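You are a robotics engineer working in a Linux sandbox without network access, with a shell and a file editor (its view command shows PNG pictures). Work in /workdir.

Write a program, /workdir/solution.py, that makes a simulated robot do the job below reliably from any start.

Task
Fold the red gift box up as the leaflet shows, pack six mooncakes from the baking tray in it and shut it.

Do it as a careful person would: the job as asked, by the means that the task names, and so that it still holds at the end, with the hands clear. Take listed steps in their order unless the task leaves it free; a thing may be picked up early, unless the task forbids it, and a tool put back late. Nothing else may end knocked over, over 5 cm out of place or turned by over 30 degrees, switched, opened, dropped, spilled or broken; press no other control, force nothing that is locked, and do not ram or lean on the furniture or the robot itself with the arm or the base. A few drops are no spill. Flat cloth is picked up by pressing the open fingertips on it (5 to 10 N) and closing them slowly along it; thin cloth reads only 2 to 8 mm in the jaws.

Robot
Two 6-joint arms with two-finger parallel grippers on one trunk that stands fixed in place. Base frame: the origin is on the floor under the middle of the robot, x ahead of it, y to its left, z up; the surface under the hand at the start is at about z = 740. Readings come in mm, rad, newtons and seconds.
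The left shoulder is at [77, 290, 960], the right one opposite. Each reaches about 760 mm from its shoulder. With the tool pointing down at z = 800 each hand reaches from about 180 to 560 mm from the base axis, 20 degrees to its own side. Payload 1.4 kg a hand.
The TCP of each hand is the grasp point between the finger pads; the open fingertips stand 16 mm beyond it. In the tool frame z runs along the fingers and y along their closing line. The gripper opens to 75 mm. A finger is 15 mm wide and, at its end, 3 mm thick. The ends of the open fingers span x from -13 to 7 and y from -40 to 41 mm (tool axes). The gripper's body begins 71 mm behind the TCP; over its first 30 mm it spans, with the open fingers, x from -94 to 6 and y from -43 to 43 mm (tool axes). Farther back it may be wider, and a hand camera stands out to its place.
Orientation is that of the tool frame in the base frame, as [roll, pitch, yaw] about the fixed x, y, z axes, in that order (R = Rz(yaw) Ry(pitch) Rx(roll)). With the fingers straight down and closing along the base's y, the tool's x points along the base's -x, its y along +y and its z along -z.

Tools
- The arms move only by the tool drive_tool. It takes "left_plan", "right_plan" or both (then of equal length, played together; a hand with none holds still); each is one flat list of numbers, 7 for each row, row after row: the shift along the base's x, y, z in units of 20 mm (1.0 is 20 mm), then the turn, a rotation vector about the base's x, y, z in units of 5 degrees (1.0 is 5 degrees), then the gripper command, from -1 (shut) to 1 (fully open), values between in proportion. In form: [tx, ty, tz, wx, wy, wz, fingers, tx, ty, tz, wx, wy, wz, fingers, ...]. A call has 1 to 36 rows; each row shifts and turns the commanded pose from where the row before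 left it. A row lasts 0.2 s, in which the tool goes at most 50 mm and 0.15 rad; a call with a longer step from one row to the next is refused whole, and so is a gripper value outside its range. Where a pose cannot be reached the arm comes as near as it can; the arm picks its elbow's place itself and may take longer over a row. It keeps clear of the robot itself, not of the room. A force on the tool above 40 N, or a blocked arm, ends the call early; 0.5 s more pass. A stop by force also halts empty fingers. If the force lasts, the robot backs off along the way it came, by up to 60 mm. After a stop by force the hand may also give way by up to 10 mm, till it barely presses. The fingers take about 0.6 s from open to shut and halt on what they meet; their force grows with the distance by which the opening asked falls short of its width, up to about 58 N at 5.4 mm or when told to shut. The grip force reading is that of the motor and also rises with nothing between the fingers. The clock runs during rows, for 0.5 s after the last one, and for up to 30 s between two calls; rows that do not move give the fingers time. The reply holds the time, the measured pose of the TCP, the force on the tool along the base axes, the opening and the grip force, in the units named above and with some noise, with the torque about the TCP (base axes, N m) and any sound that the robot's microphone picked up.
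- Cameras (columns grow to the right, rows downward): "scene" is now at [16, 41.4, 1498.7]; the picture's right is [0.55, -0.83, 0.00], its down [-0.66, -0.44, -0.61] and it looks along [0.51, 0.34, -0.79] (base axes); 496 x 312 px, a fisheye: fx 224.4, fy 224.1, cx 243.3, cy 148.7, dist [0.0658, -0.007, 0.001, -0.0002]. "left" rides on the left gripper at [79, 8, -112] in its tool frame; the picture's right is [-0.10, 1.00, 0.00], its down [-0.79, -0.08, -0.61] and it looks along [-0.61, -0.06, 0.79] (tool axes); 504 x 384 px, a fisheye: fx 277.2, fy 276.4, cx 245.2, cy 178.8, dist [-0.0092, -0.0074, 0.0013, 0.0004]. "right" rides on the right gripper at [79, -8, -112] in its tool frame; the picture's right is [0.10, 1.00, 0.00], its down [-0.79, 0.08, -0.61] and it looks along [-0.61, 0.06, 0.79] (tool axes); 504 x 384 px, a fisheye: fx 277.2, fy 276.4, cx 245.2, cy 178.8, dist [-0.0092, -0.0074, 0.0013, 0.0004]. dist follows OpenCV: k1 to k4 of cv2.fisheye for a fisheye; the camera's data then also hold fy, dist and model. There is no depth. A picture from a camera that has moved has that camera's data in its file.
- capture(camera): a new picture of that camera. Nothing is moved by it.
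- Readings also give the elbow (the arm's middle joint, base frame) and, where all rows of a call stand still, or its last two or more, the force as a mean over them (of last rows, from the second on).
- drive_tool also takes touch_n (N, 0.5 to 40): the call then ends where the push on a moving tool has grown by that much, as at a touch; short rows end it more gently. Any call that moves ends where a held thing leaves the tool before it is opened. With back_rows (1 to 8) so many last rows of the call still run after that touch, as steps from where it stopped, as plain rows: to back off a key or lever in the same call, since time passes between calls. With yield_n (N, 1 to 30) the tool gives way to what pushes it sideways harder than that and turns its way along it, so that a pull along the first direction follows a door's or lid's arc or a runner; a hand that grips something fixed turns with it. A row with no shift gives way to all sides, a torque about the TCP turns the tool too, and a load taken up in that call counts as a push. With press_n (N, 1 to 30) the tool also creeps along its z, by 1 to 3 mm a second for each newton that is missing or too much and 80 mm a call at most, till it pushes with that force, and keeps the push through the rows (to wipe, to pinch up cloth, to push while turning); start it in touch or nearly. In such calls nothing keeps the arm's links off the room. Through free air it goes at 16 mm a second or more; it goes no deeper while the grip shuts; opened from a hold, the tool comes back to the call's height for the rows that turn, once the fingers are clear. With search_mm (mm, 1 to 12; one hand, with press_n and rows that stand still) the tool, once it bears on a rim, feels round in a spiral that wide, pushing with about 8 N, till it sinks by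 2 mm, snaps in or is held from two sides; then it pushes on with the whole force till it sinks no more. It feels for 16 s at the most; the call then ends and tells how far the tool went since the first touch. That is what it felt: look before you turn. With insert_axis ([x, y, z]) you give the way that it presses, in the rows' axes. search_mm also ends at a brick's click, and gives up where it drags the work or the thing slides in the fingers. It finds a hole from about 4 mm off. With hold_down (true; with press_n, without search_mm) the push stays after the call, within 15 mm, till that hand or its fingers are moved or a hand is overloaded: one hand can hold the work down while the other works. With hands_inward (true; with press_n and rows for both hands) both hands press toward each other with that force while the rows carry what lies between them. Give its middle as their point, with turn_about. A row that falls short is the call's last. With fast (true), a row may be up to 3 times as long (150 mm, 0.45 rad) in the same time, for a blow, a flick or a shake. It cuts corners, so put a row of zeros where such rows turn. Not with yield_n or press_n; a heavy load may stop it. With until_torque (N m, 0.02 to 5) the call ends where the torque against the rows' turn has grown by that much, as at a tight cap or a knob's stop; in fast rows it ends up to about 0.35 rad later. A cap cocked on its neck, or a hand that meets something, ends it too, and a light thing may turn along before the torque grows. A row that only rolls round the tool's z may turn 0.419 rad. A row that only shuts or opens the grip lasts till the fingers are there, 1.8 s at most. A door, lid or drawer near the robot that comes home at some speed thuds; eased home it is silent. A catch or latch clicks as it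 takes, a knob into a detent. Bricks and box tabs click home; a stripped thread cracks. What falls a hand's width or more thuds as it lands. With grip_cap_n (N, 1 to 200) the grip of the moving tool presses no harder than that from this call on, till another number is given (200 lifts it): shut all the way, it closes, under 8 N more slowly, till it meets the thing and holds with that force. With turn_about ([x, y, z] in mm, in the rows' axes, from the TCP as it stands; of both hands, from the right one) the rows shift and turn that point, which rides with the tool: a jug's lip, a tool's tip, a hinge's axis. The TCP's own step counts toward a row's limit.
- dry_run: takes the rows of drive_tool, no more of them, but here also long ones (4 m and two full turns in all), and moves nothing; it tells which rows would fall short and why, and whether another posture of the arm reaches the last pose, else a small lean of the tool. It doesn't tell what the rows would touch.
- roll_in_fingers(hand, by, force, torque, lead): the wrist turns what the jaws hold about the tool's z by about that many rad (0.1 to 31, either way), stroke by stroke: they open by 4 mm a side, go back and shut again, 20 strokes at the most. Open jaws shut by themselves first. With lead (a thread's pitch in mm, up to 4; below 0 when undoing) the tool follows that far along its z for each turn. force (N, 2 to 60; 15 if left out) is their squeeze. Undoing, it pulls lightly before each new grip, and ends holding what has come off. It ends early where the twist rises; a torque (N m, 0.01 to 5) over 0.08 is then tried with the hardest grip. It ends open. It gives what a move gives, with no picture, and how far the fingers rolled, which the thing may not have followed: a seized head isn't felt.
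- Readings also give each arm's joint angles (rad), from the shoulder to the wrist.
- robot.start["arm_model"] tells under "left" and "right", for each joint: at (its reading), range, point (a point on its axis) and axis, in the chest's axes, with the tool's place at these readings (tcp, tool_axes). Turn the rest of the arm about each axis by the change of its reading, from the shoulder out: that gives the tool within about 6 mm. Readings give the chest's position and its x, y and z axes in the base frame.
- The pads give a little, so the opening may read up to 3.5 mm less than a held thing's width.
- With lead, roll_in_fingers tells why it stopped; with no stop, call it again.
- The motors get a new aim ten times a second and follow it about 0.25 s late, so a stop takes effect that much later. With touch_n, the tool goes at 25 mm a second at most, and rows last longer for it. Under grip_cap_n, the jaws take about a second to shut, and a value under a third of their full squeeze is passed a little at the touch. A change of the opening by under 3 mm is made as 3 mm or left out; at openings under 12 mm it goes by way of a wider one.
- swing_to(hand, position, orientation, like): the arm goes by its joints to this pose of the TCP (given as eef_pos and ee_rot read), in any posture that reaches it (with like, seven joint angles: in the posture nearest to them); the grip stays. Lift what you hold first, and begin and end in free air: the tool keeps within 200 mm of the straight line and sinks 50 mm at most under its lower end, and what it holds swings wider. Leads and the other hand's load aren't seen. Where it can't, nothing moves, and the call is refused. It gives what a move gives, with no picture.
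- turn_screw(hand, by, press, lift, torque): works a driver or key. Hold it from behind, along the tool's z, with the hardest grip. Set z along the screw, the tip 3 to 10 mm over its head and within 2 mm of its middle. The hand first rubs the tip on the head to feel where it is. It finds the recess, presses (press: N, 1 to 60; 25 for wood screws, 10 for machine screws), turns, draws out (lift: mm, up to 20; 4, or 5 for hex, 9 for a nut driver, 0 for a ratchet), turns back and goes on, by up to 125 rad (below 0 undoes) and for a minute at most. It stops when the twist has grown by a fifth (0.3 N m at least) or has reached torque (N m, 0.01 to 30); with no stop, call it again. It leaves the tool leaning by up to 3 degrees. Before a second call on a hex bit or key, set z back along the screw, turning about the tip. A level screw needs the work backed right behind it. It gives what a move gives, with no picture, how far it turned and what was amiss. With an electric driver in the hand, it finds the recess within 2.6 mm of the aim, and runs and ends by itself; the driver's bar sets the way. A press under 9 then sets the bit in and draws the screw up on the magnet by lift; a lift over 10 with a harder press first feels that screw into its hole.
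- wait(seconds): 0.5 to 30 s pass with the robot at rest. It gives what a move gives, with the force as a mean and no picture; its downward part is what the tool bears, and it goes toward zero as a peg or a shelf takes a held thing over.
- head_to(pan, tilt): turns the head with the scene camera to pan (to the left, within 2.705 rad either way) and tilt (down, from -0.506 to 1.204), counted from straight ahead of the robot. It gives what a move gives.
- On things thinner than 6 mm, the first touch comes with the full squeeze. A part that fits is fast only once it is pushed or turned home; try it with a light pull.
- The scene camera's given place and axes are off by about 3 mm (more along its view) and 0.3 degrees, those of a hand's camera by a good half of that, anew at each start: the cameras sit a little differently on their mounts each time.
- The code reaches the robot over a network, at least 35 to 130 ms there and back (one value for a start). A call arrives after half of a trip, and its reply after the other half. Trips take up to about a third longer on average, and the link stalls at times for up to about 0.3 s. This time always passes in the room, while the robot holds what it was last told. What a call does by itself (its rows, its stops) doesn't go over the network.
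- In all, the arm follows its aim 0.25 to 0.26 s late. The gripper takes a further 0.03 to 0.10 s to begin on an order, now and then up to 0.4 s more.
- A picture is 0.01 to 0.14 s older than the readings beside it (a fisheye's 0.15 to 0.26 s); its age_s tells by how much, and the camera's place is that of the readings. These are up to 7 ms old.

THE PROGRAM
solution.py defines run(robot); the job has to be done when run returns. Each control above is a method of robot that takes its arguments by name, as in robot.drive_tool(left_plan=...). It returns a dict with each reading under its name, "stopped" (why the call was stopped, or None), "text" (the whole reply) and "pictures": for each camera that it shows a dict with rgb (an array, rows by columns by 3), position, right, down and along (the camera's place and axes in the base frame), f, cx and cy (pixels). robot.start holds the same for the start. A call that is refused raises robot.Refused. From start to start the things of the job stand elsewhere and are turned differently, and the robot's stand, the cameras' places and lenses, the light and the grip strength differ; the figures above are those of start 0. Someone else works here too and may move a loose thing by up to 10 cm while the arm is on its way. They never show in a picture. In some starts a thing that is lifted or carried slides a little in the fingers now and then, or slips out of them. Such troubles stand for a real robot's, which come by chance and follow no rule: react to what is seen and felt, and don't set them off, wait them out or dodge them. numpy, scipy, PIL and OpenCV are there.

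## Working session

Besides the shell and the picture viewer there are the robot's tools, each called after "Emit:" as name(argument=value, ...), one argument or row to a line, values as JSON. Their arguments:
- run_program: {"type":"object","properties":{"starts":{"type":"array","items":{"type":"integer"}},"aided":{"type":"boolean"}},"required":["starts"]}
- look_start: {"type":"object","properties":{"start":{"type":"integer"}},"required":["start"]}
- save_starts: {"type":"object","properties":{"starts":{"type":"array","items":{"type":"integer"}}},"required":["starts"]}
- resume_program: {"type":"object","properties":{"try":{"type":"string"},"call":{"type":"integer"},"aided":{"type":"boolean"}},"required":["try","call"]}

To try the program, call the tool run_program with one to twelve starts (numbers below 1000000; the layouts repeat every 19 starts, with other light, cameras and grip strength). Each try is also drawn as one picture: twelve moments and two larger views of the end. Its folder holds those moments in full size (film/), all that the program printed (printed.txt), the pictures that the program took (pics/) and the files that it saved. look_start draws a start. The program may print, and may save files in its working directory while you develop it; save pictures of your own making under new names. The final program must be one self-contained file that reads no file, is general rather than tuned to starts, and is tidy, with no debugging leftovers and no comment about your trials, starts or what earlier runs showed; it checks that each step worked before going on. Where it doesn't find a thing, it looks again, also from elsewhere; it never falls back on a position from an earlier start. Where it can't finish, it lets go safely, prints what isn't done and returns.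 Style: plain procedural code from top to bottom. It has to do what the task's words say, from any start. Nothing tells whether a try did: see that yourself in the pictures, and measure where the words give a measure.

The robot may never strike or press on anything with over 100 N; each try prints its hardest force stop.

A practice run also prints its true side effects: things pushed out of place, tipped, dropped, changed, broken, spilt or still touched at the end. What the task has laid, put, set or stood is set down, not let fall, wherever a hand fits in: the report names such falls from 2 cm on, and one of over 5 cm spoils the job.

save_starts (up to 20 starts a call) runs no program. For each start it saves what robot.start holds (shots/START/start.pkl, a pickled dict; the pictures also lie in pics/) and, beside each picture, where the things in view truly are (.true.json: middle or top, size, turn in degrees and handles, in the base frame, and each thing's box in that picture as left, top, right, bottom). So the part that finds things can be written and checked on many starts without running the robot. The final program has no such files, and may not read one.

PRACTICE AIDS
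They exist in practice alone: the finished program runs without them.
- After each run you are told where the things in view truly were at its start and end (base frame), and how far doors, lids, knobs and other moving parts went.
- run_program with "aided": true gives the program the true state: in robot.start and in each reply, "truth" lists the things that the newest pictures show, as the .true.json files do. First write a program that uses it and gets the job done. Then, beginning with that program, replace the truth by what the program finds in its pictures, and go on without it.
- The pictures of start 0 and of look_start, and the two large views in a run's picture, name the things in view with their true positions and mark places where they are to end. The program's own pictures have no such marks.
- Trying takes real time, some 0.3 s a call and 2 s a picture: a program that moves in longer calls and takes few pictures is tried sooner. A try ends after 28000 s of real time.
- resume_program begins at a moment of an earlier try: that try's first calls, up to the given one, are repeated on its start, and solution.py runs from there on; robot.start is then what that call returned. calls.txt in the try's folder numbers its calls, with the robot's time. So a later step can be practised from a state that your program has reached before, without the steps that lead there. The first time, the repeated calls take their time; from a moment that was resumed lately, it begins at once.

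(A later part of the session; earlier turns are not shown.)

```bash
cd /workdir/src; wc -l *.py; cat p5_plan.py
```

```text
    96 dev.py
   246 p1_base.py
   144 p2_belief.py
   158 p3_move.py
   463 p4_vision.py
   296 p5_plan.py
   546 p6_strokes.py
   417 p7_steps.py
   274 p8_top.py
  2640 total

# ---------------------------------------------------------------- planning

def hand_spheres():
    """The shut gripper as spheres in the tool frame: centre, radius, and the finger (1, -1, 0) each belongs to."""
    spheres = []
    for z, count in ((15, 2), (9, 2), (2, 3), (-5, 3), (-13, 3), (-23, 4), (-35, 4), (-50, 4)):
        r = np.interp(z, (-50, -13, 15), (11, 3.5, 1))
        for x in np.linspace(np.interp(z, (-50, -13, 15), (-62, -28, -6)) + r, 6 - r, count):
            spheres += [(x, s * r, z, r, s) for s in (1, -1)]
    spheres += [(x, y, -78, 17, 0) for x in (-79, -56, -32, -9) for y in (-28, 0, 28)]
    spheres += [(x, y, z, 5, 0) for x in (-90, 2) for y in (-39, 39) for z in (-67, -90)]
    spheres += [(-44, 0, -125, 38, 0), (81, 0, -117, 28, 0), (45, 0, -122, 14, 0), (15, 0, -127, 12, 0)]
    spheres = np.array(spheres, float)
    return spheres[:, :3], spheres[:, 3], spheres[:, 4]


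HAND_CENTRES, HAND_RADII, FINGER = hand_spheres()
RADII = np.r_[HAND_RADII, 38, 37, 35, 42, [47.0] * 12]
FINGER_ENDS = 34
ROOM_WANTED, ROOM_NEEDED = 14.0, 2.0
HELD = ("table", *[name for name in PANELS if "ear" not in name])


def block(place, size, cylinder=False):
    """An obstacle: the inverse of its middle's pose, half its size, and whether it is round."""
    return inverse(place), np.array(size) / 2, cylinder


def cake_block(foot, width):
    return block(pose(place=foot + CAKE_HEIGHT / 2 * Z), (width, width, CAKE_HEIGHT), True)


BODY = [block(pose(place=(29, 0, 850)), (300, 900, 24)), block(pose(place=(0, 0, 1000)), (200, 160, 1400))]
PANEL_BLOCKS = [(pose(place=(*(p.outline.min(0) + p.outline.max(0)) / 2, CARD / 2)), (*np.ptp(p.outline, axis=0), CARD))
                for p in PANELS.values()]


def box_blocks(angles):
    """The panels and the packed cakes as obstacles, with these changes to the box as it is believed."""
    key = (*np.round(shape_with(angles), 1), *S.packed)
    if key not in S.blocks:
        places = placed_panels(key[BOX], key[BENDS])
        S.blocks[key] = [block(place @ middle, size) for place, (middle, size) in zip(places, PANEL_BLOCKS)]
        S.blocks[key] += [cake_block(carry(places[0], (*spot, CARD)), CAKE_WIDTH - 4) for spot in S.packed]
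    return S.blocks[key]


def arm_spheres(hand, tools, gaps):
    """For each tool pose, the centres of the spheres that make up gripper and arm; the upper arm's come last."""
    arm = S.arm[hand]
    q = np.radians(joints_for(arm, tools))[:, :, None]
    local = HAND_CENTRES + np.multiply.outer(np.broadcast_to(gaps, len(tools)), FINGER / 2)[..., None] * Y
    gripper = local @ tools[:, :3, :3].transpose(0, 2, 1) + tools[:, None, :3, 3]
    out = np.cos(q[:, 0]) * X - arm.side * np.sin(q[:, 0]) * Y
    pitch = q[:, 1:4].sum(1)
    wrist = tools[:, :3, 3] - HAND * tools[:, :3, 2] - HAND_SIDE * tools[:, :3, 0]
    cuff = wrist - WRIST * (np.sin(pitch) * out + np.cos(pitch) * Z)
    shoulder = arm.base + SHOULDER * out
    elbow = shoulder + UPPER_ARM * (np.sin(q[:, 1]) * out + np.cos(q[:, 1]) * Z)
    crank = elbow + CRANK * (np.sin(q[:, 1] + q[:, 2]) * Z - np.cos(q[:, 1] + q[:, 2]) * out)
    outward = np.sin(pitch) * Z - np.cos(pitch) * out
    motor = [wrist + 69 * outward, 0.3 * wrist + 0.7 * cuff + 37 * outward]
    links = [motor, np.linspace(wrist, cuff, 3)[:2], np.linspace(cuff, crank, 6), np.linspace(elbow, shoulder, 6)]
    return np.concatenate([gripper, np.concatenate(links).transpose(1, 0, 2)], 1)


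def distances(centres, blocks, radii=RADII):
    """From each sphere, by default those of an arm, to each obstacle."""
    places, halves, cylinders = (np.array(a) for a in zip(*blocks))
    local = (centres @ places[:, :3, :3].reshape(-1, 3).T).reshape(*centres.shape[:-1], len(blocks), 3) + places[:, :3, 3]
    local[..., cylinders, :2] = np.linalg.norm(local[..., cylinders, :2], axis=-1, keepdims=True) * (1, 0)
    return np.linalg.norm(np.maximum(np.abs(local) - halves, 0), axis=-1) - radii[:, None]


def apart(first, second, radii=(RADII, RADII)):
    """The least distance between two sets of spheres, for each pose."""
    square = (first ** 2).sum(-1)[..., None] + (second ** 2).sum(-1)[..., None, :] - 2 * first @ np.swapaxes(second, -1, -2)
    return (np.sqrt(np.maximum(square, 0)) - radii[0][:, None] - radii[1]).min((-2, -1))


def room_from_robot(centres):
    """How far an arm stays from the robot's body, and its gripper from its own upper arm."""
    count = len(HAND_RADII)
    return np.minimum(distances(centres, BODY)[:, :-3].min((1, 2)), apart(centres[:, :count], centres[:, -6:], (HAND_RADII, RADII[-6:])))


def room_from_things(centres, angles, touched):
    """How far an arm stays from the table and all on it.  The fingers' ends are free to touch the named things."""
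    names = ["table", *PANELS, *["packed cake"] * len(S.packed), *S.things]
    blocks = [block(pose(place=(0, 0, TABLE - 500)), (4000, 4000, 1000)), *box_blocks(angles), *S.things.values()]
    gaps = distances(centres, blocks)
    near = [name in touched for name in names]
    gaps[..., :FINGER_ENDS, near] = np.inf
    gaps[..., :np.count_nonzero(FINGER), near] += 8
    return gaps.min((1, 2))


def cramped(changes):
    """A penalty for the box, with these changes, touching the things round it or leaving the table."""
    shape = shape_with(changes)
    places = placed_panels(shape[BOX], shape[BENDS])
    if any(cv2.pointPolygonTest(S.table, tuple(corner[:2]), False) < 0 for corner in carry(places[0], CUBE * (60, 75, 0))):
        return np.inf
    points = rim_points(places)
    things = [thing for name, thing in S.things.items() if name not in S.cakes or not in_box(S.cakes[name])]
    return np.maximum(1 - distances(points, BODY + things, np.zeros(1)).min(1) / 10, 0).sum()


def hits_robot(crease, top):
    """A penalty for the box coming near the robot's body as it tips up about a crease."""
    shapes = [shape_with(tipped(crease, angle)) for angle in np.linspace(0, top, 4)[1:]]
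    room = min(distances(rim_points(placed_panels(shape[BOX], shape[BENDS])), BODY, np.zeros(1)).min() for shape in shapes)
    return np.inf if room < 8 else 2 * max(20 - room, 0)


def in_box(foot):
    return np.all(np.abs(carry(inverse(box_pose()), foot)[:2]) < (70, 95))


def note_table(*points):
    """All that is known of the table is that it reaches wherever things have lain."""
    S.table = cv2.convexHull(np.vstack([S.table.reshape(-1, 2), np.vstack(points)[:, :2]]).astype(np.float32))


def under_things():
    """Points of the table under the flat blank and the things round it."""
    return [rim_points(placed_panels(S.mean[BOX], S.mean[BENDS]))] + [carry(inverse(place), 0.9 * half * CUBE) for place, half, _ in S.things.values()]


def arm_now(hand):
    """An arm's spheres where it is, and where it is told to be."""
    return [arm_spheres(hand, tool[None], S.now[hand + "_finger_gap"]) for tool in (tool_pose(hand), S.aim[hand])]


def review(hand, path, touched):
    """Rate a path: its penalty for tight spots, and the arm's spheres along it, as they are and as they are aimed."""
    arm = S.arm[hand]
    q = joints_for(arm, np.array([p.tool for p in path]))
    spare = slack(arm, q).min()
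    if spare < 5 or np.abs(np.diff(q, axis=0)).max() > 60:
        return None
    room, real = np.inf, []
    for last, point in zip(path[:1] + path, path):
        step = difference(point.tool, last.tool)
        shares = np.linspace(1, 0, int(np.linalg.norm(step * (1, 1, 1, 2, 2, 2)) / 16) + 1, endpoint=False)
        real.append(arm_spheres(hand, np.array([nudged(last.tool, t * step) for t in shares]), point.width))
        room = min(room, room_from_things(real[-1][:None if point.angles == last.angles else 1], point.angles, touched).min())
        if room < ROOM_NEEDED:
            return None
    real = np.concatenate(real)
    aims = np.array([aim_for(hand, joints, 0, p.push) for joints, p in zip(q, path)])
    aimed = arm_spheres(hand, aims, [p.width for p in path])
    spare = min(spare, slack(arm, joints_for(arm, aims)).min() + 3.5)
    room = min(room, room_from_robot(real).min() - 5, room_from_robot(aimed).min() - 8)
    if spare < 5 or room < ROOM_NEEDED:
        return None
    return SimpleNamespace(penalty=1.5 * max(ROOM_WANTED - room, 0) + max(14 - spare, 0), spheres=(real, aimed), path=path)


def crowding(first, second):
    """The penalty for two arms coming close, each given as it is and as it is aimed.  Each refusal asks for more room."""
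    room = min(apart(a, b).min() for a, b in zip(first, second)) - 18 * S.refusals
    return np.inf if room < 8 else max(25 - room, 0)


def other(hand):
    return HANDS[1 - HANDS.index(hand)]


def choose(choices, touched, holds=None, held_things=HELD):
    """The best of the choices (cost, function that gives a path), for either hand.  With holds, choices of the same
    kind for the other hand, also the best hold that leaves room for it.  Returns cost, hand, stroke and hold.
    After setbacks, other choices than the best get their chance."""
    S.blocks, best, held = {}, (np.inf, None, None, None), {}
    holds = holds and sorted(holds, key=lambda choice: choice[0])
    resting = {hand: [arm_spheres(hand, RESTS[hand][None], 75)] * 2 for hand in HANDS}
    chance = np.random.default_rng(S.setbacks)
    choices = [(cost + chance.uniform(0, 8 * max(S.setbacks - 1, 0)), stroke) for cost, stroke in choices]
    for cost, stroke in sorted(choices, key=lambda choice: choice[0]):
        if cost >= best[0] - 4:
            break
        path = stroke()
        for hand in HANDS:
            work = review(hand, path, touched)
            if work and not holds:
                best = min(best, (cost + work.penalty + crowding(work.spheres, resting[other(hand)]), hand, stroke, None), key=lambda b: b[0])
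            for i, (hold_cost, hold) in enumerate(holds if work and holds else ()):
                total = cost + work.penalty + hold_cost
                if total >= best[0] - 2:
                    break
                if (hand, i) not in held:
                    held[hand, i] = review(other(hand), hold(), held_things)
                if held[hand, i] and total + held[hand, i].penalty < best[0]:
                    pressing = [spheres[-1:] for spheres in held[hand, i].spheres]
                    total += held[hand, i].penalty + crowding(work.spheres, pressing)
                    if total < best[0] and all(room_from_things(pressing[0], p.angles, held_things) > 4 for p in path):
                        best = (total, hand, stroke, hold)
    return best


LEANS = [(0, 0)] + [(lean, way) for lean in (10, 20, 30, 40, 50) for way in np.arange(0, 360, 600 / lean)]
ROTATIONS = np.array([turn(turn(Z, way)[0], lean) @ turn(Z, spin) @ DOWN for lean, way in LEANS for spin in range(0, 360, 20)])
TURNS = np.degrees(np.arccos(np.clip((np.einsum("aij,bij->ab", ROTATIONS, ROTATIONS) - 1) / 2, -1, 1)))
JOINT_WEIGHTS = np.array([1, 1, 1, 0.5, 0.5, 0.4])


def fitting(hand, point, touched):
    """Of a waypoint's many orientations, those that a hand can take: their index, own cost, cost of tightness,
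    the gripper's middle and the weighted joint angles."""
    q = joints_for(S.arm[hand], point.tool)
    spare, own = slack(S.arm[hand], q), point.cost + (1 + point.tool[:, 2, 2]) * 25
    index = np.flatnonzero((spare > 7) & (own < 45))
    centres = arm_spheres(hand, point.tool[index], point.width)
    room = np.minimum(room_from_things(centres, point.angles, touched), room_from_robot(centres) - 12)
    tight = np.maximum(ROOM_WANTED - room, 0) ** 2 / 2 + np.maximum(16 - spare[index], 0) ** 2 / 3
    facts = index, own[index], tight, centres[:, :len(HAND_RADII)].mean(1), q[index] * JOINT_WEIGHTS
    return [fact[room > ROOM_NEEDED + 1] for fact in facts]


def steered(stroke, touched):
    """Choices for a stroke that may take another orientation at each waypoint: for either hand the cheapest sequence
    of orientations, found by dynamic programming, and such as keep the hand more to its own side."""
    points, choices = stroke(repeat(ROTATIONS)), []
    whim = (ROTATIONS * np.random.default_rng(S.setbacks).normal(size=(3, 3))).sum((1, 2)) * 3 * max(S.setbacks - 1, 0)
    for hand in HANDS:
        side, stages = S.arm[hand].side * Y, [fitting(hand, point, touched) for point in points]
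        for aside in (0 * X, side, side + X, side - X) if all(len(stage[0]) for stage in stages) else ():
            total, trail, last, joints = np.zeros(len(stages[0][0])), [], stages[0][0], stages[0][4]
            for index, own, tight, middle, q in stages:
                ways = total[:, None] + np.where(TURNS[np.ix_(last, index)] < 27, (cdist(joints, q) / 5) ** 2, np.inf)
                total, last, joints = ways.min(0) + own + whim[index] + tight - 0.5 * middle @ aside, index, q
                trail.append(ways.argmin(0))
            pick, rots, cost = total.argmin(), [], 0
            for (index, own, *_), back in zip(stages[::-1], trail[::-1]):
                rots, cost, pick = [ROTATIONS[index[pick]]] + rots, cost + own[pick] / len(stages), back[pick]
            if np.isfinite(total.min()):
                choices.append((cost, partial(stroke, rots)))
    return choices


def route(hand, tool, gap):
    """Waypoints through free air from where the hand is to a pose: straight by the joints, or by a detour."""
    arm, neighbour = S.arm[hand], arm_now(other(hand))
    start, end = joints_for(arm, tool_pose(hand)), joints_for(arm, tool)

    def room(q):
        centres = arm_spheres(hand, np.array([chain(arm, joints)[0] for joints in q]), max(gap, S.gap[hand]))
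        return np.min([room_from_things(centres, {}, ()), room_from_robot(centres), *(apart(centres, n) - 5 for n in neighbour)])
    needed = min(25, room([start, end]) - 3)
    chance = np.random.default_rng(0)
    for spread in np.linspace(0, 40, 300):
        vias = np.linspace(start, end, 4) + spread * np.outer((0, 1, 1, 0), chance.normal(size=6) - 0.6 * np.eye(6)[1])
        q = np.vstack([np.linspace(a, b, int(np.abs((b - a) * JOINT_WEIGHTS).max() / 3) + 2)[1:] for a, b in zip(vias, vias[1:])])
        if slack(arm, q).min() > min(3, slack(arm, start) - 1) and room(q) > needed:
            return [step_to(chain(arm, joints)[0], gap, speed=220) for joints in q[::-1][::3][::-1]]
    raise Interrupted(f"the {hand} hand finds no free way")


def travel(hand, tool, gap):
    S.holding.discard(hand)
    if not go(hand, *route(hand, tool, gap), step_to(tool, gap), grip_cap_n=200):
        raise Interrupted(f"the {hand} hand was stopped on its way")


def press_to(hand, point, fix):
    """Go to a waypoint whose force is only a guess.  The force and the aim are corrected, in fix, until the fingertip
    neither lags nor strays.  Tells whether it has come near."""
    way = unit(point.push)
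    for _ in range(3):
        if not go(hand, step_to(shifted(point.tool, fix.offset), point.gap, fix.gain * point.push, point.speed, point.angles)):
            return False
        pushing, idle = (carry(aim_for(hand, read_joints(hand), 0, share * fix.gain * point.push), TIP * Z) for share in (1, 0))
        error = tip_error(hand, point)
        ahead, astray = error @ way, error - (error @ way) * way
        fix.gain = np.clip(fix.gain * np.clip(1 - 0.8 * ahead / max((pushing - idle) @ way, 6), 0.7, 1.35), 0.4, 1.8)
        fix.offset = np.clip(fix.offset - (fix.offset @ way) * way - 0.6 * astray, -9, 9)
        if ahead > -4.5 and np.linalg.norm(astray) < 7:
            break
    return ahead > -20


def follow(hand, path):
    """Run along a path and do what its waypoints ask for on arrival.  Where that tells more of the box's place, the
    rest of the path goes with it.  Tells whether all of it was done."""
    fix, batch, origin = SimpleNamespace(gain=0.85, offset=np.zeros(3)), [], inverse(box_pose())
    for point, after in zip(path, path[1:] + [None]):
        point = SimpleNamespace(**{**vars(point), "tool": box_pose() @ origin @ point.tool})
        batch.append(point)
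        if S.stepwise == 1 and not (point.then or point.guessed) and len(path) > 5: point.then = lambda hand: True  #D
        if point.then or point.guessed or not after or after.guessed:
            arrived = press_to(hand, point, fix) if point.guessed else go(hand, *batch)
            if not arrived or (point.then and point.then(hand) is False):
                return False
            batch = []
    return True
```

```bash
cd /workdir/src; cat p7_steps.py
```

```text
# ---------------------------------------------------------------- making a stroke

def go_to_rest(hand):
    if np.linalg.norm(difference(tool_pose(hand), RESTS[hand])) > 25:
        travel(hand, RESTS[hand], 75)
        recall_aim(hand)


def retreat(hand):
    """Let go, draw the fingers back and take the hand to its rest."""
    tool = tool_pose(hand)
    if hand in S.holding or S.now[hand + "_grip_force"] > 2 and S.now[hand + "_finger_gap"] > 1.5:
        set_opening(hand, min(S.now[hand + "_finger_gap"] + 12, 75))
    if room_from_things(arm_now(hand)[0], {}, ())[0] < 30:
        go(hand, step_to(tool, speed=60), step_to(shifted(tool, 15 * Z - 55 * tool[:3, 2]), speed=70))
    go_to_rest(hand)


GAZE = (0.35, 1.1)


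def gaze(pan, tilt):
    if S.gaze != (pan, tilt):
        act("head_to", pan=pan, tilt=tilt)
        S.gaze = pan, tilt


def find_box():
    """With the hands at rest, see where the box is and how it stands; if need be, with the head turned."""
    for pan, tilt in (GAZE, (0.7, 1.0), (0.0, 1.0), GAZE):
        gaze(pan, tilt)
        if look("scene") > 0.7:
            return gaze(*GAZE)
    raise Failed("the box is not to be seen")


def glance(hand):
    """Look with a hand's camera and, if that leaves doubt, with the head's.  Returns the hand's picture."""
    agreement, view = look(hand), S.view
    if agreement < 0.8:
        look("scene")
    return view


def inspect(hand, target, away, unlike=None):
    """Look at a point with a hand's camera, from a pose that suits the arm and differs from an earlier one."""
    tools = np.tile(np.eye(4), (len(ROTATIONS), 1, 1))
    tools[:, :3, :3], tools[:, :3, 3] = ROTATIONS, target - ROTATIONS @ (-0.45 * away, 0, away)
    index, own, tight, _, q = fitting(hand, step_to(tools, 75), ())
    if not len(index):
        return None
    pick = index[np.argmin(own + 4 * tight + np.abs(q[:, 5]) / 10 + (0 if unlike is None else np.abs(TURNS[unlike, index] - 55) / 3))]
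    travel(hand, tools[pick], 75)
    glance(hand)
    return pick


def loose_cakes(view):
    """The cakes in a picture that are not in their slots."""
    box = inverse(box_pose())
    return [foot for foot in find_cakes(view) if all(np.linalg.norm(carry(box, foot)[:2] - spot) > 25 for spot in S.packed)]


def note_loose_cakes(cakes):
    note_cakes({f"cake {i}": foot for i, foot in enumerate(cakes[:CAKES - len(S.packed)])})
    if len(S.cakes) == CAKES and not any(map(in_box, cakes)):
        note_tray(cakes[:CAKES])


def views_from_elsewhere():
    for pan, tilt in ((-0.1, 1.0), (0.5, 0.8)):
        gaze(pan, tilt)
        yield take_picture("scene")
    for hand in HANDS:
        yield take_picture(hand)
    for hand in HANDS:
        inspect(hand, box_pose()[:3, 3], 150)
        go_to_rest(hand)
        yield S.view


def find_loose_cakes():
    """Find the cakes that are yet to be packed in the last picture; look from elsewhere while some are missing."""
    cakes, views = loose_cakes(S.view), views_from_elsewhere()
    while len(cakes) + len(S.packed) < CAKES and (view := next(views, None)):
        cakes += [foot for foot in loose_cakes(view) if all(np.linalg.norm(foot - known) > 35 for known in cakes)]
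    gaze(*GAZE)
    if not cakes and len(S.packed) < CAKES:
        raise Failed("no mooncake is to be seen")
    note_loose_cakes(cakes)


def confirm():
    """Look closely at panels that have moved and were not seen since."""
    for hand in HANDS:
        if S.unseen:
            log('UNSEEN', S.unseen)  #D
            index = list(PANELS).index(min(S.unseen))
            inspect(hand, (placed_panels(S.mean[BOX], S.mean[BENDS])[index] @ PANEL_BLOCKS[index][0])[:3, 3], 110)
            go_to_rest(hand)
    S.unseen = {}


def check_unchanged(shape, leeway=12):
    """Break off if the box's pose and creases are no longer those that a stroke was planned for."""
    change = S.mean[:len(SHAPE)] - shape
    if np.linalg.norm(change[[0, 1, 5]] * (1, 1, 2)) > 12:
        raise Interrupted("the box has moved")
    unsure = DOUBLE_WALL if bends()["front"] > 78 else ("top",)
    if any(abs(by) > leeway for name, by in zip(CREASES, change[BENDS]) if name in S.worked and name not in unsure):
        raise Interrupted("a panel has moved")


def approach(hand, stroke, looking=True, leeway=12):
    """Take a hand to the start of a stroke and look from there.  Returns the stroke's path as it is after the look."""
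    shape = shape_with({})
    travel(hand, stroke()[0].tool, stroke()[0].gap)
    S.view = glance(hand) if looking else S.view
    check_unchanged(shape, leeway)
    if not allowed(hand, stroke()):
        raise Interrupted("the arm cannot follow")
    return stroke()


def must_follow(hand, path):
    if not follow(hand, path):
        raise Interrupted("a stroke was cut short")


def back_out(hand, path):
    """Take a hand back along the path by which it came."""
    go(hand, *[step_to(point.tool, point.gap, speed=80) for point in path[-2::-1]])


def shaken(changes, touched):
    """After a stroke, grow less sure of the box's place and of the creases, most of those that bore the stroke."""
    bearing = [PANELS[name].parent for name in CREASES if name in changes]
    for name, angle in bends().items():
        doubt(name, 6 if name in bearing else 3 if name in touched or abs(angle) > 5 else 0)
    box_may_have_moved(4)
    to_be_seen(changes)


def work_on(creases):
    """Note the creases that a stroke bends, and those that bear it.  Only these are expected to be found changed."""
    S.worked = {name for crease in CREASES if crease in creases for name in (crease, PANELS[crease].parent)}


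def carry_out(hand, stroke, hold, touched):
    """Make a stroke while the other hand holds the box, if it takes that; take the hands away and see what came of it."""
    before, held, changes = bends(), {}, {}
    work_on(stroke()[-1].angles)
    try:
        if hold:
            holding = approach(other(hand), hold)
            held = holding[-1].angles
            must_follow(other(hand), holding)
            expect(held, 2)
            box_may_have_moved(3)
        path = approach(hand, stroke, "back" not in held)
        changes = {name: value for name, value in path[-1].angles.items() if name not in held}
        S.guesses = [changes]
        must_follow(hand, path)
        expect(changes, 8)
        S.guesses = [{name: before[name] for name in changes if name in CREASES}]
    finally:
        expect({name: before[name] for name in held}, 4)
        shaken(changes, touched)
    if hold:
        back_out(other(hand), holding)
    close_up = take_picture(hand)
    go_to_rest(hand)
    go_to_rest(other(hand))
    find_box()
    cakes = loose_cakes(S.view)
    if len(cakes) + len(S.packed) >= CAKES:
        note_loose_cakes(cakes)
    recognise(close_up)
    confirm()


NO_WAY = "no pose of the hands fits"


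def no_way():
    raise Interrupted(NO_WAY)


def planned(cost, make=no_way):
    """A plan: what it costs, and the function that carries it out."""
    return SimpleNamespace(cost=cost, make=make if np.isfinite(cost) else no_way)


def plan(choices, touched, hold_choices=None):
    """The cost of the best way to make a stroke, and a function that makes it."""
    cost, hand, stroke, hold = choose(choices, ("table", *touched), hold_choices)
    return planned(cost, partial(carry_out, hand, stroke, hold, touched))


# ---------------------------------------------------------------- folding

def plan_side_lift(name):
    """Hold a side down and tilt the blank up about its crease: by the right rim, or by the left wall once that stands."""
    s = SIDES[name]
    if name == "left":
        choices = [(abs(u) / 20 + (pitch / 14) ** 2, partial(lift_path, u, turn(X, 11) @ turn(Y, pitch) @ pointing(-Z, flip * Y)))
                   for u in (0, -45, 45) for pitch in range(-40, 41, 10) for flip in (1, -1)]
    else:
        choices = [(cost + 44 - top, partial(tilt_path, "right side", wall, spot, rot, top, True))
                   for top in (44, 38) for cost, wall, spot, rot in wall_grips(["left side"], range(-36, 37, 12))]
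    tight = hits_robot(name + " side", 42)
    return plan([(cost + tight, stroke) for cost, stroke in choices], list(PANELS),
                holds(18, (0, 126 * s), (0, -2 * s), [(u, 126 * s) for u in (0, -35, 35)]))


def plan_side_sweep(name):
    """A side that lies low is first raised with little overlap.  Its ears end up bent a little outward."""
    s, crease = SIDES[name], name + " side"
    pushes = [((np.clip(1.05 * bends()[crease] - 2, 5, 14), 14), 65, 29, 4, 0)] * int(bends()[crease] < 25) + [((15, 15), 158, 88, 8, 14)]
    ears = {ear: -18 for ear in with_children(crease)[1:] if abs(bends()[ear]) < 20}
    choices = [(cost + abs(u) / 20, stroke) for u in (0, -45, 45)
               for cost, stroke in steered(partial(sweep_path, crease, (u, s * 151.2), -s * Y, pushes, False, ears), ("table", *with_children(crease)))]
    return plan(choices, with_children(crease), holds(20, (0, -66 * s), (0, 2 * s)))


def plan_ear(name, end):
    s, crease = SIDES[name], f"{name} {end} ear"
    e, top, seconds = (-1, 144, 3) if end == "front" else (1, 152, 2)
    stroke = partial(sweep_path, crease, (e * 123, s * 143), -s * Y, [((34, 28), top, 0.57 * top, 10, seconds)], True, {})
    return plan(steered(stroke, ("table", "floor", crease, end)), ["floor", crease, end], holds(14, (0, -66 * s)) + [(cost + 6, hold) for cost, hold in clamps(8)])


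def plan_tilt(crease, tops):
    walls = [wall for wall in standing_walls() if wall != "front" and not S.packed]
    costs = {top: (tops[0] - top) / 2 + hits_robot(crease, top) for top in tops}
    return plan([(cost / 2 + costs[top], partial(tilt_path, crease, wall, spot, rot, top))
                 for top in tops for cost, wall, spot, rot in wall_grips(walls, range(-56, 57, 7))], [*walls, "floor"])


def astride_front(path, places):
    """Ways to take a path with the fingers on both sides of the front wall, best at the first of these places."""
    return [(abs(v - places[0]) / 30 + (pitch / 14) ** 2 + ((lean - 2) / 3) ** 2, partial(path, v, turn(Y, -lean) @ turn(X, pitch) @ pointing(-Z, flip * X)))
            for v in places for pitch in range(-36, 37, 12) for lean in (4, 0, -4) for flip in (1, -1)]


FRONT_TOUCHED = [*with_children("front"), "left front ear", "right front ear", "floor"]


def plan_front_roll():
    half_rolled = bends()["top"] + bends()["inner"] > 68
    return plan(astride_front(relock_path if half_rolled else lock_path, (0, -28, 28)), FRONT_TOUCHED, clamps(12))


def plan_front_press():
    """Press on the locked wall over one tab, and the next time over the other."""
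    return plan(astride_front(press_path, np.array([55, 40, 20]) * (-1) ** S.setbacks), FRONT_TOUCHED)


def plan_wing_start(name):
    s, wing = SIDES[name], name + " wing"
    return plan([((105 - top) / 4 + ((pitch - 10) / 25) ** 2 + abs(u - 225) / 15,
                  partial(twist_path, wing, wing, (u, s * 111), turn(Z, s * pitch) @ pointing(-s * Y, flip * Z), np.linspace(45, top, 4), 1, 75))
                 for top in (105, 90, 75) for u in (210, 228) for pitch in range(-10, 51, 10) for flip in (1, -1)], with_children("back"))


def plan_wing_sweep(name):
    s, wing = SIDES[name], name + " wing"
    flat = {name: 0 for name in ("back", "lid") if name == "back" or bends()[name] > 6}
    stroke = partial(sweep_path, wing, (200, s * 138.6), -s * Y, [((14, 14), 165, 98, 8, 5)], False, flat)
    spots = [(u, v * s) for u in (145, 185, 225) for v in (-60, -10, 40, 75)]
    return plan(steered(stroke, ("table", wing, "lid")), [wing, "lid"], holds(18, (200, -10 * s), (0, 2 * s), spots, **flat))


def plan_back():
    course = np.linspace(bends()["back"], 90, 7)
    choices = [(6 * slip + (pitch / 20) ** 2 + (225 - u) / 15,
                partial(twist_path, "back", name + " wing", (u, s * 114), turn(Z, s * pitch) @ pointing(-s * Y, flip * Z), course, 3, 44, slip))
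               for name, s in SIDES.items() for u in (205, 225) for pitch in range(-30, 31, 10) for flip in (1, -1) for slip in (0.25, 0.45, 0.65)]
    return plan(choices, with_children("back"), holds(15, (0, 0)) + clamps(8))


def plan_flap():
    grips = [(pitch, v) for pitch in range(-100, 101, 10) for v in ((-68, -30, 30, 68) if abs(pitch) < 40 else (68 * np.sign(pitch),))]
    return plan([(cost + abs(start - bends()["flap"]) / 15,
                  partial(twist_path, "flap", "flap", (288, v), turn(Z, pitch) @ pointing(-X, flip * Z), np.linspace(start, top, 5), hold, 70))
                 for cost, top, hold in ((0, 110, 1), (14, 102, 4), (45, 94, 12)) for start in (0, 25, 45) for pitch, v in grips for flip in (1, -1)],
                ["back", "lid", "flap"])


# ---------------------------------------------------------------- moving the box to where the arms can work

def way_cramped(target):
    return max(cramped(on_the_way(target, share)) for share in (0.35, 0.7, 1))


def remoteness(place, target):
    return np.linalg.norm(np.subtract(place, target) * (1, 1, 3))


def plan_shift(target):
    """Pinch a standing wall and slide the box to the target, or a good part of the way."""
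    grips = [(wall, (u, s * 122), -s * Y) for name, s in SIDES.items() for wall in {name + " side"} & set(standing_walls()) for u in (0, -40, 40)]
    grips += [("front", (u, v), X) for v in (0, -60, 60) for u in (-98, -110) if "front" in standing_walls()]
    return plan([((pitch / 18) ** 2 + 60 * (1 - share) + (spot[0] == -110) * 3,
                  partial(shift_path, wall, spot, turn(Z, pitch) @ pointing(inward, flip * Z), tuple(on_the_way(target, share).values())))
                 for wall, spot, inward in grips for pitch in range(-45, 46, 15) for flip in (1, -1) for share in (1, 0.5)],
                [*with_children("front"), "left side", "right side"])


def plan_slide(target):
    """Drag or shove the flat blank nearer to the target."""
    here, choices = box_place(), []
    far = remoteness(here, target)
    for share in (1, 0.5):
        way = np.r_[target[:2] - here[:2], 0] * share * min(1, 120 / far)
        cost = 50 * remoteness(here + way, target) / far + way_cramped(here + way)
        choices += [(cost + (lean / 16) ** 2, partial(drag_path, turn(Z, spin) @ turn(Y, -lean) @ DOWN, way))
                    for spin in range(0, 360, 20) for lean in range(-24, 37, 12)]
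        angle = np.clip(target[2] - here[2], -25, 25) * share
        for u, v in ((-155, 97.7), (-95, 149.2), (215, 138.6), (290, 86.5)) if abs(angle) > 3 else ():
            s = np.sign(angle * (BLANK_MIDDLE[0] - u))
            rim, inward = np.array([u, s * v, 0]), -s * Y
            cost = 50 * remoteness(shoved_place(rim, inward, angle), target) / far + way_cramped(shoved_place(rim, inward, angle))
            choices += [(cost + (pitch / 16) ** 2 + (lean / 16) ** 2,
                         partial(shove_path, rim, inward, turn(X, s * lean) @ turn(inward, pitch) @ pointing(-Z, flip * inward), angle))
                        for pitch in range(-40, 41, 10) for lean in (0, 12, -12, 24, -24) for flip in (1, -1)]
    return plan(choices, list(PANELS))


def cost_if(changes, planner):
    """What a step would cost with these changes to the box."""
    mean, cakes = S.mean, S.cakes
    riding = {name: carry(inverse(box_pose()), foot) for name, foot in cakes.items() if in_box(foot)}
    S.mean = np.r_[shape_with(changes), mean[len(SHAPE):]]
    note_cakes({**cakes, **{name: carry(box_pose(), foot) for name, foot in riding.items()}})
    cost, S.mean = planner().cost, mean
    note_cakes(cakes)
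    return cost


def plan_ahead(*steps):
    """The cost of the worst of several steps, each given as the changes made till then and its planner."""
    worst = 0
    for changes, planner in steps:
        worst = max(worst, cost_if(changes, planner)) if np.isfinite(worst) else worst
    return SimpleNamespace(cost=worst, make=lambda: None)


def better_place(planner, places, cost_here):
    """Near one of the places that suit a step, where the box has room and the step costs least; None to stay."""
    near = np.mgrid[-60:61:20, -60:61:20, -20:21:10].reshape(3, -1).T
    spots = np.vstack([place + near for place in places])
    odds = np.concatenate([3 * rank + np.linalg.norm(near * (1, 1, 3), axis=1) / 8 for rank in range(len(places))])
    odds += [remoteness(spot, box_place()) / 40 + cramped(at_place(spot)) + way_cramped(spot) for spot in spots]
    best, found = (cost_here - SHIFT_COST, None), 0
    for _ in range(16):
        pick = odds.argmin()
        if odds[pick] >= best[0] or found == 3:
            break
        cost = cost_if(at_place(spots[pick]), planner)
        found += np.isfinite(cost)
        log('   place', spots[pick], round(odds[pick]), np.round(cost))  #D
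        best = min(best, (cost + odds[pick], spots[pick]), key=lambda b: b[0])
        odds += 12 * np.exp(-(np.linalg.norm((spots - spots[pick]) * (1, 1, 3), axis=1) / 35) ** 2)
        odds[pick] = np.inf
    return best[1]


SHIFT_COST = 25


def make_room_for(planner, places):
    """Plan a step, after moving the box if the arms work much better elsewhere."""
    step, target, searches = planner(), None, 0
    for _ in range(8):
        note_table(carry(box_pose(), CUBE * (70, 90, 0)))
        if target is None or remoteness(target, box_place()) < 15:
            target, searches = better_place(planner, places, step.cost) if searches < 2 else None, searches + 1
        if target is None:
            break
        shift = plan_shift(target) if standing_walls() else plan_slide(target)
        log('MOVE', box_place(), target, step.cost, shift.cost)  #D
        if not np.isfinite(shift.cost):
            break
        shift.make()
        S.guesses = []
        step = planner()
        if step.cost < SHIFT_COST + 15:
            break
    return step


def clear_hands():
    """Take both hands away, the upper one first."""
    for hand in 2 * sorted(HANDS, key=lambda hand: -tool_pose(hand)[2, 3]):
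        with suppress(Interrupted):
            retreat(hand)


def attempt(what, planner, places):
    """Make one try at a step, and tell how much it counts.  If it is broken off, take the hands away and look afresh."""
    log('=====', what)  #D
    S.guesses = []
    try:
        make_room_for(planner, places).make()
        return 1
    except Interrupted as trouble:
        print(f"Broken off while {what}: {trouble}.")
        log('TROUBLE', trouble)  #D
        clear_hands()
        box_may_have_moved(6)
        find_box()
        with suppress(Interrupted):
            find_loose_cakes()
            confirm()
        return 1.5 if str(trouble) == NO_WAY else 0.6
```

```bash
cd /workdir/src; cat p8_top.py
```

```text
# ---------------------------------------------------------------- packing

def plan_cake(name, slot):
    choices, touched = [], ("table", name, "tray", "floor")
    for lean in range(-32, 49, 8):
        rots = np.array([turn(Z, yaw) @ turn(Y, -lean) @ DOWN for yaw in range(0, 360, 10)])
        for hand in HANDS:
            ends = [fitting(hand, over_cake(rots, foot, gap), touched) for foot, gap in ((S.cakes[name], 66), (carry(box_pose(), (*slot, CARD)), 55))]
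            firsts, seconds = (index[np.argsort(tight + np.abs(q[:, 4] - 45) / 20)[:3]] for index, _, tight, _, q in ends)
            choices += [((lean / 16) ** 2, partial(cake_path, name, slot, rots[a], rots[b])) for a in firsts for b in seconds]
    cost, hand, stroke, _ = choose(choices, touched)
    return planned(cost, partial(pack_cake, hand, stroke, name, slot))


def plan_packing(cakes=None, budget=None):
    """The first step of a way to fill the slots in their order, with the farthest cakes first.  A cake that no hand
    can carry to a slot in one go is set down in the box's middle on its way."""
    known, packed, budget = S.cakes, S.packed, budget or [40]
    cakes, box = known if cakes is None else cakes, box_pose()
    spots = {name: carry(inverse(box), foot)[:2] for name, foot in cakes.items()}
    astray = [name for name in cakes if in_box(cakes[name])]

    def free(slot, name):
        return all(np.linalg.norm(np.subtract(slot, spot)) > 50 for spot in packed + [spots[each] for each in spots if each != name])
    moves = [(name, slot) for slot in SLOTS for name in astray or sorted(cakes, key=lambda name: -np.linalg.norm(spots[name])) if free(slot, name)]
    moves = [move for move in moves if astray or move[1] == moves[0][1]]
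    moves += [(name, WAYSIDE) for name, _ in moves if not astray and free(WAYSIDE, name)]
    best = planned(np.inf if cakes else 0)
    for name, slot in moves:
        if best.cost < 100 or budget[0] <= 0:
            break
        budget[0] -= 1
        note_cakes(cakes)
        step = plan_cake(name, slot)
        if np.isfinite(step.cost):
            left = {each: carry(box, (*slot, CARD)) if each == name else foot for each, foot in cakes.items() if each != name or slot == WAYSIDE}
            S.packed = packed + [slot] * (slot != WAYSIDE)
            step.cost = max(step.cost + 5 * (slot == WAYSIDE), min(plan_packing(left, budget).cost, 100 * len(left)))
            S.packed, best = packed, min(best, step, key=lambda each: each.cost)
    note_cakes(known)
    return best


def put_back(hand, path):
    """Carry a cake back along its way and set it down where it was taken."""
    reached = min(range(2, len(path) - 2), key=lambda i: np.linalg.norm(difference(path[i].tool, tool_pose(hand))))
    go(hand, *[step_to(shifted(point.tool, 20 * Z), speed=70) for point in path[reached:2:-1]], step_to(path[2].tool, speed=50))
    open_gently(hand, 62)


def check_packed(view):
    """A cake that is seen off its slot still counts as packed if it leaves room for the others and for the lid's flaps."""
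    open_slots = [slot for slot in SLOTS if all(np.linalg.norm(np.subtract(slot, spot)) > 30 for spot in S.packed)]
    for foot in find_cakes(view):
        spot = carry(inverse(box_pose()), foot)[:2]
        if in_box(foot): log('   in box', spot)  #D
        others = [slot for slot in S.packed if not 9 < np.linalg.norm(spot - slot) < 30]
        harmless = spot[0] > -36 and abs(spot[1]) < 67 and all(np.linalg.norm(spot - slot) > 51 for slot in open_slots)
        S.packed = others + [tuple(spot)] * bool(harmless and len(others) < len(S.packed))


def pack_cake(hand, stroke, name, slot):
    """Look for the cake from above it, take it, look at the box from above that, and set the cake down."""
    work_on(())
    approach(hand, stroke)
    seen = min(loose_cakes(S.view), key=lambda foot: np.linalg.norm(foot - S.cakes[name]), default=np.inf)
    if np.linalg.norm(seen - S.cakes[name]) > 12:
        raise Interrupted("the cake has moved")
    S.cakes[name], shape = seen, shape_with({})
    path = stroke()
    try:
        must_follow(hand, path[:-5])
        box_may_have_moved(2)
        glance(hand)
        check_unchanged(shape)
        must_follow(hand, stroke()[-5:])
    except Interrupted:
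        if holds_cake(hand):
            put_back(hand, path)
        raise
    S.packed += [slot] * (slot != WAYSIDE)
    box_may_have_moved(2)
    check_packed(glance(hand))
    go_to_rest(hand)
    find_box()
    find_loose_cakes()


# ---------------------------------------------------------------- shutting

LID = ("back", "lid", "flap")
LID_TOUCHED = ("table", "flap", "lid", "top", "inner", "front")
FOLDING_FLAP = "folding the flap"


def lid_is_in():
    return min(bends()["back"], bends()["lid"]) > 70


def plan_shutting():
    """One hand swings the lid up, and then props the back wall, while the other tucks the flap in."""
    start = [bends()[name] for name in LID]
    tucks = [((pitch / 20) ** 2, partial(tuck_path, 0, turn(X, pitch) @ pointing(-Z, flip * X), start)) for pitch in range(-40, 41, 10) for flip in (1, -1)]
    ends = {partial(lambda tuck: tuck()[5:], tuck): (cost, tuck) for cost, tuck in tucks if any(review(h, tuck(), LID_TOUCHED) for h in HANDS)}
    cost, hand, end, prop = choose([(cost, end) for end, (cost, _) in ends.items()], LID_TOUCHED, props(0, start[2]), ("table", *PANELS))
    waiting = hand and review(hand, ends[end][1]()[:3], LID_TOUCHED)
    if not waiting:
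        return planned(np.inf)
    best = (np.inf, None)
    for more, swing in steered(partial(swing_path, 60 * S.arm[other(hand)].side, start), LID_TOUCHED):
        work, last = (review(other(hand), part, LID_TOUCHED) for part in (swing(), swing()[-4:]))
        if work:
            best = min(best, (more + work.penalty + crowding(last.spheres, [s[-1:] for s in waiting.spheres]), swing), key=lambda b: b[0])
    return planned((cost + best[0]) / 2, partial(shut_lid, hand, best[1], ends[end][1], prop))


def shut_lid(hand, swing, tuck, prop):
    """Swing the lid up and tuck it in.  If that is broken off, the creases spring back by about half."""
    work_on(("lid", "flap"))
    path, start = approach(other(hand), swing)[:-2], {name: bends()[name] for name in LID}
    S.guesses = [start] + [{**start, "back": 50, "lid": lid} for lid in (20, 35, 48)]
    try:
        must_follow(other(hand), path)
        expect(path[-1].angles, 5)
        box_may_have_moved(3)
        tuck_lid(hand, tuck, prop)
    except Interrupted:
        clear_hands()
        expect({**start, "back": 50, "lid": max(start["lid"], 0.65 * bends()["lid"])}, 4)
        raise
    shaken({"lid": 90}, LID_TOUCHED)
    find_box()
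    confirm()


def tuck_lid(hand, tuck, prop):
    helper = other(hand)
    path = approach(hand, tuck, leeway=25)[:3]
    must_follow(hand, path)
    go(helper, step_to(shifted(S.goal[helper].tool, 50 * Z)))
    expect(path[-1].angles, 5)
    go_to_rest(helper)
    must_follow(hand, tuck()[3:6])
    expect(tuck()[5].angles, 5)
    box_may_have_moved(3)
    propping = approach(helper, prop, leeway=25)
    must_follow(helper, propping)
    redo(FOLDING_FLAP)
    must_follow(hand, tuck()[6:])
    expect(tuck()[-1].angles, 5)
    back_out(helper, propping)
    go_to_rest(hand)
    go_to_rest(helper)


def plan_pat():
    return plan([(abs(v) / 20 + (lean / 14) ** 2, partial(pat_path, v, turn(turn(Z, way)[0], lean) @ turn(Z, spin) @ DOWN))
                 for v in (0, -30, 30) for lean in (0, 14, 28) for way in range(0, 360, 60) for spin in range(0, 360, 45)], LID_TOUCHED)


# ---------------------------------------------------------------- the job

# Places of the box (x, y, yaw) at which the arms are at ease with each part of the job.
FOR_SIDES = [(390, 150, 10), (390, 190, 35)]
FOR_EARS = {"back": [(370, 130, 5), (380, 180, 35)], "front": [(400, 130, 5), (405, 180, 35)]}
FOR_FRONT = [(405, 170, 35), (450, 130, 10)]
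FOR_WINGS = {"left": [(345, 120, 0), (360, 190, 20)], "right": [(345, 120, 0), (300, 200, 0), (290, 270, 0)]}
FOR_BACK = [(375, 160, 30), (360, 120, 0)]
FOR_LID = [(355, 135, 45)]
MOST_TRIES = 6


def survey():
    """Find the blank, the leaflet and the cakes, and learn how the hands' readings are off."""
    move({hand: [step_to(RESTS[hand], 75, speed=200)] for hand in HANDS})
    gaze(*GAZE)
    expect(search_box(take_picture("scene")), 12)
    find_box()
    views = [S.view]
    find_loose_cakes()
    look("left")
    foot = find_leaflet(views + [S.view])
    if foot is None:
        gaze(0.9, 0.9)
        foot = find_leaflet(views + [S.view, take_picture("scene")])
        gaze(*GAZE)
    if foot is not None:
        note_leaflet(foot)
    note_table(*under_things())
    for hand in HANDS:
        first = inspect(hand, box_pose()[:3, 3], 110)
        inspect(hand, box_pose()[:3, 3], 75, first)
        go_to_rest(hand)
    find_box()


def job_step(what, planner, places, measure=lambda: 0, wanted=1, least=0, patience=2):
    """A step is done when its measure has the wanted value.  Once it had that, or after so many tries, the least will do."""
    return SimpleNamespace(what=what, planner=planner, places=places, measure=measure, wanted=wanted, least=least, patience=patience)


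def angle_of(*creases):
    return lambda: sum(bends()[name] for name in creases)


def lid_off_table():
    """The back wall's angle, which matters while a finger has yet to get under a wing."""
    return bends()["back"] if min(bends()[name + " wing"] for name in SIDES) < 20 else np.inf


def job_steps():
    """The steps of the job in their order."""
    left_side = partial(plan_ahead, ({}, partial(plan_side_lift, "left")), ({"left side": 12}, partial(plan_side_sweep, "left")))
    steps = [job_step("making room for the left side", left_side, FOR_SIDES, patience=1)]
    for name in SIDES:
        steps += [job_step(f"starting the {name} side", partial(plan_side_lift, name), FOR_SIDES, angle_of(name + " side"), 7, 5),
                  job_step(f"folding the {name} side up", partial(plan_side_sweep, name), FOR_SIDES, angle_of(name + " side"), 82, 62)]
    steps += [job_step(f"folding the {name} {end} ear in", partial(plan_ear, name, end), FOR_EARS[end], angle_of(f"{name} {end} ear"), 68, 55, 3)
              for end in ("back", "front") for name in SIDES]
    steps += [job_step("starting the front wall", partial(plan_tilt, "front", (68, 60)), FOR_FRONT, angle_of("front"), 16, 12),
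              job_step("rolling the front wall over the ears", plan_front_roll, FOR_FRONT, angle_of("front"), 78, 78),
              job_step("pressing the tabs home", plan_front_press, FOR_FRONT, lambda: S.clicks, 2, 0, 5),
              job_step("starting the back wall", partial(plan_tilt, "back", (66, 58, 50, 42)), FOR_BACK, lid_off_table, 5, 3, 3)]
    for name in SIDES:
        steps += [job_step(f"starting the {name} wing", partial(plan_wing_start, name), FOR_WINGS[name], angle_of(name + " wing"), 25, 20),
                  job_step(f"folding the {name} wing", partial(plan_wing_sweep, name), FOR_WINGS[name], angle_of(name + " wing"), 90, 75, 3)]
    steps += [job_step("raising the back wall", plan_back, FOR_BACK, lambda: np.inf if S.packed else angle_of("back", "lid")(), 26, 20, 3),
              job_step(FOLDING_FLAP, plan_flap, FOR_LID, lambda: np.inf if lid_is_in() else bends()["flap"], np.inf, 30, 1),
              job_step("making room for the cakes", partial(plan_ahead, ({}, plan_shutting), ({}, plan_packing)), FOR_LID, patience=1)]
    steps += [job_step(f"packing mooncake {count}", plan_packing, FOR_LID, lambda: len(S.packed), count, count) for count in range(1, CAKES + 1)]
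    return steps + [job_step("shutting the lid", plan_shutting, FOR_LID, lid_is_in, 1, 1),
                    job_step("pressing the lid down", plan_pat, FOR_LID, angle_of("back", "lid"), np.inf, 168, 1)]


def redo(what):
    """Count a step as not yet tried."""
    S.finished.discard(what)
    S.tries[what] = 0


def first_undone(steps):
    """The first step that is not done as the box now is."""
    for step in steps:
        content = step.what in S.finished or S.tries[step.what] >= step.patience
        if step.measure() < (step.least if content else step.wanted):
            return step
        if step.what not in S.finished: S.finished.add(step.what); checkpoint(step.what)  #D
        S.finished.add(step.what)
    return None


def work_through(steps):
    """Do the steps, going back to an earlier one whenever its work has come undone."""
    while step := first_undone(steps):
        S.setbacks = int(np.ceil(S.tries[step.what]))
        if S.tries[step.what] >= MOST_TRIES:
            raise Failed(f"{step.what} did not work")
        if step.what == STOP_AT: return  #D
        S.clicks *= int(bends()["front"] > 70)
        S.refusals *= S.setbacks > 0
        S.tries[step.what] += attempt(step.what, step.planner, step.places)


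def run(robot):
    begin(robot)
    steps = job_steps()
    try:
        survey()
        work_through(steps)
        print("The box is folded, packed with six mooncakes and shut.")
    except (Failed, Interrupted) as trouble:
        clear_hands()
        print(f"Stopped: {trouble}.  Not done:", ", ".join(step.what for step in steps[steps.index(first_undone(steps) or steps[-1]):]))
```

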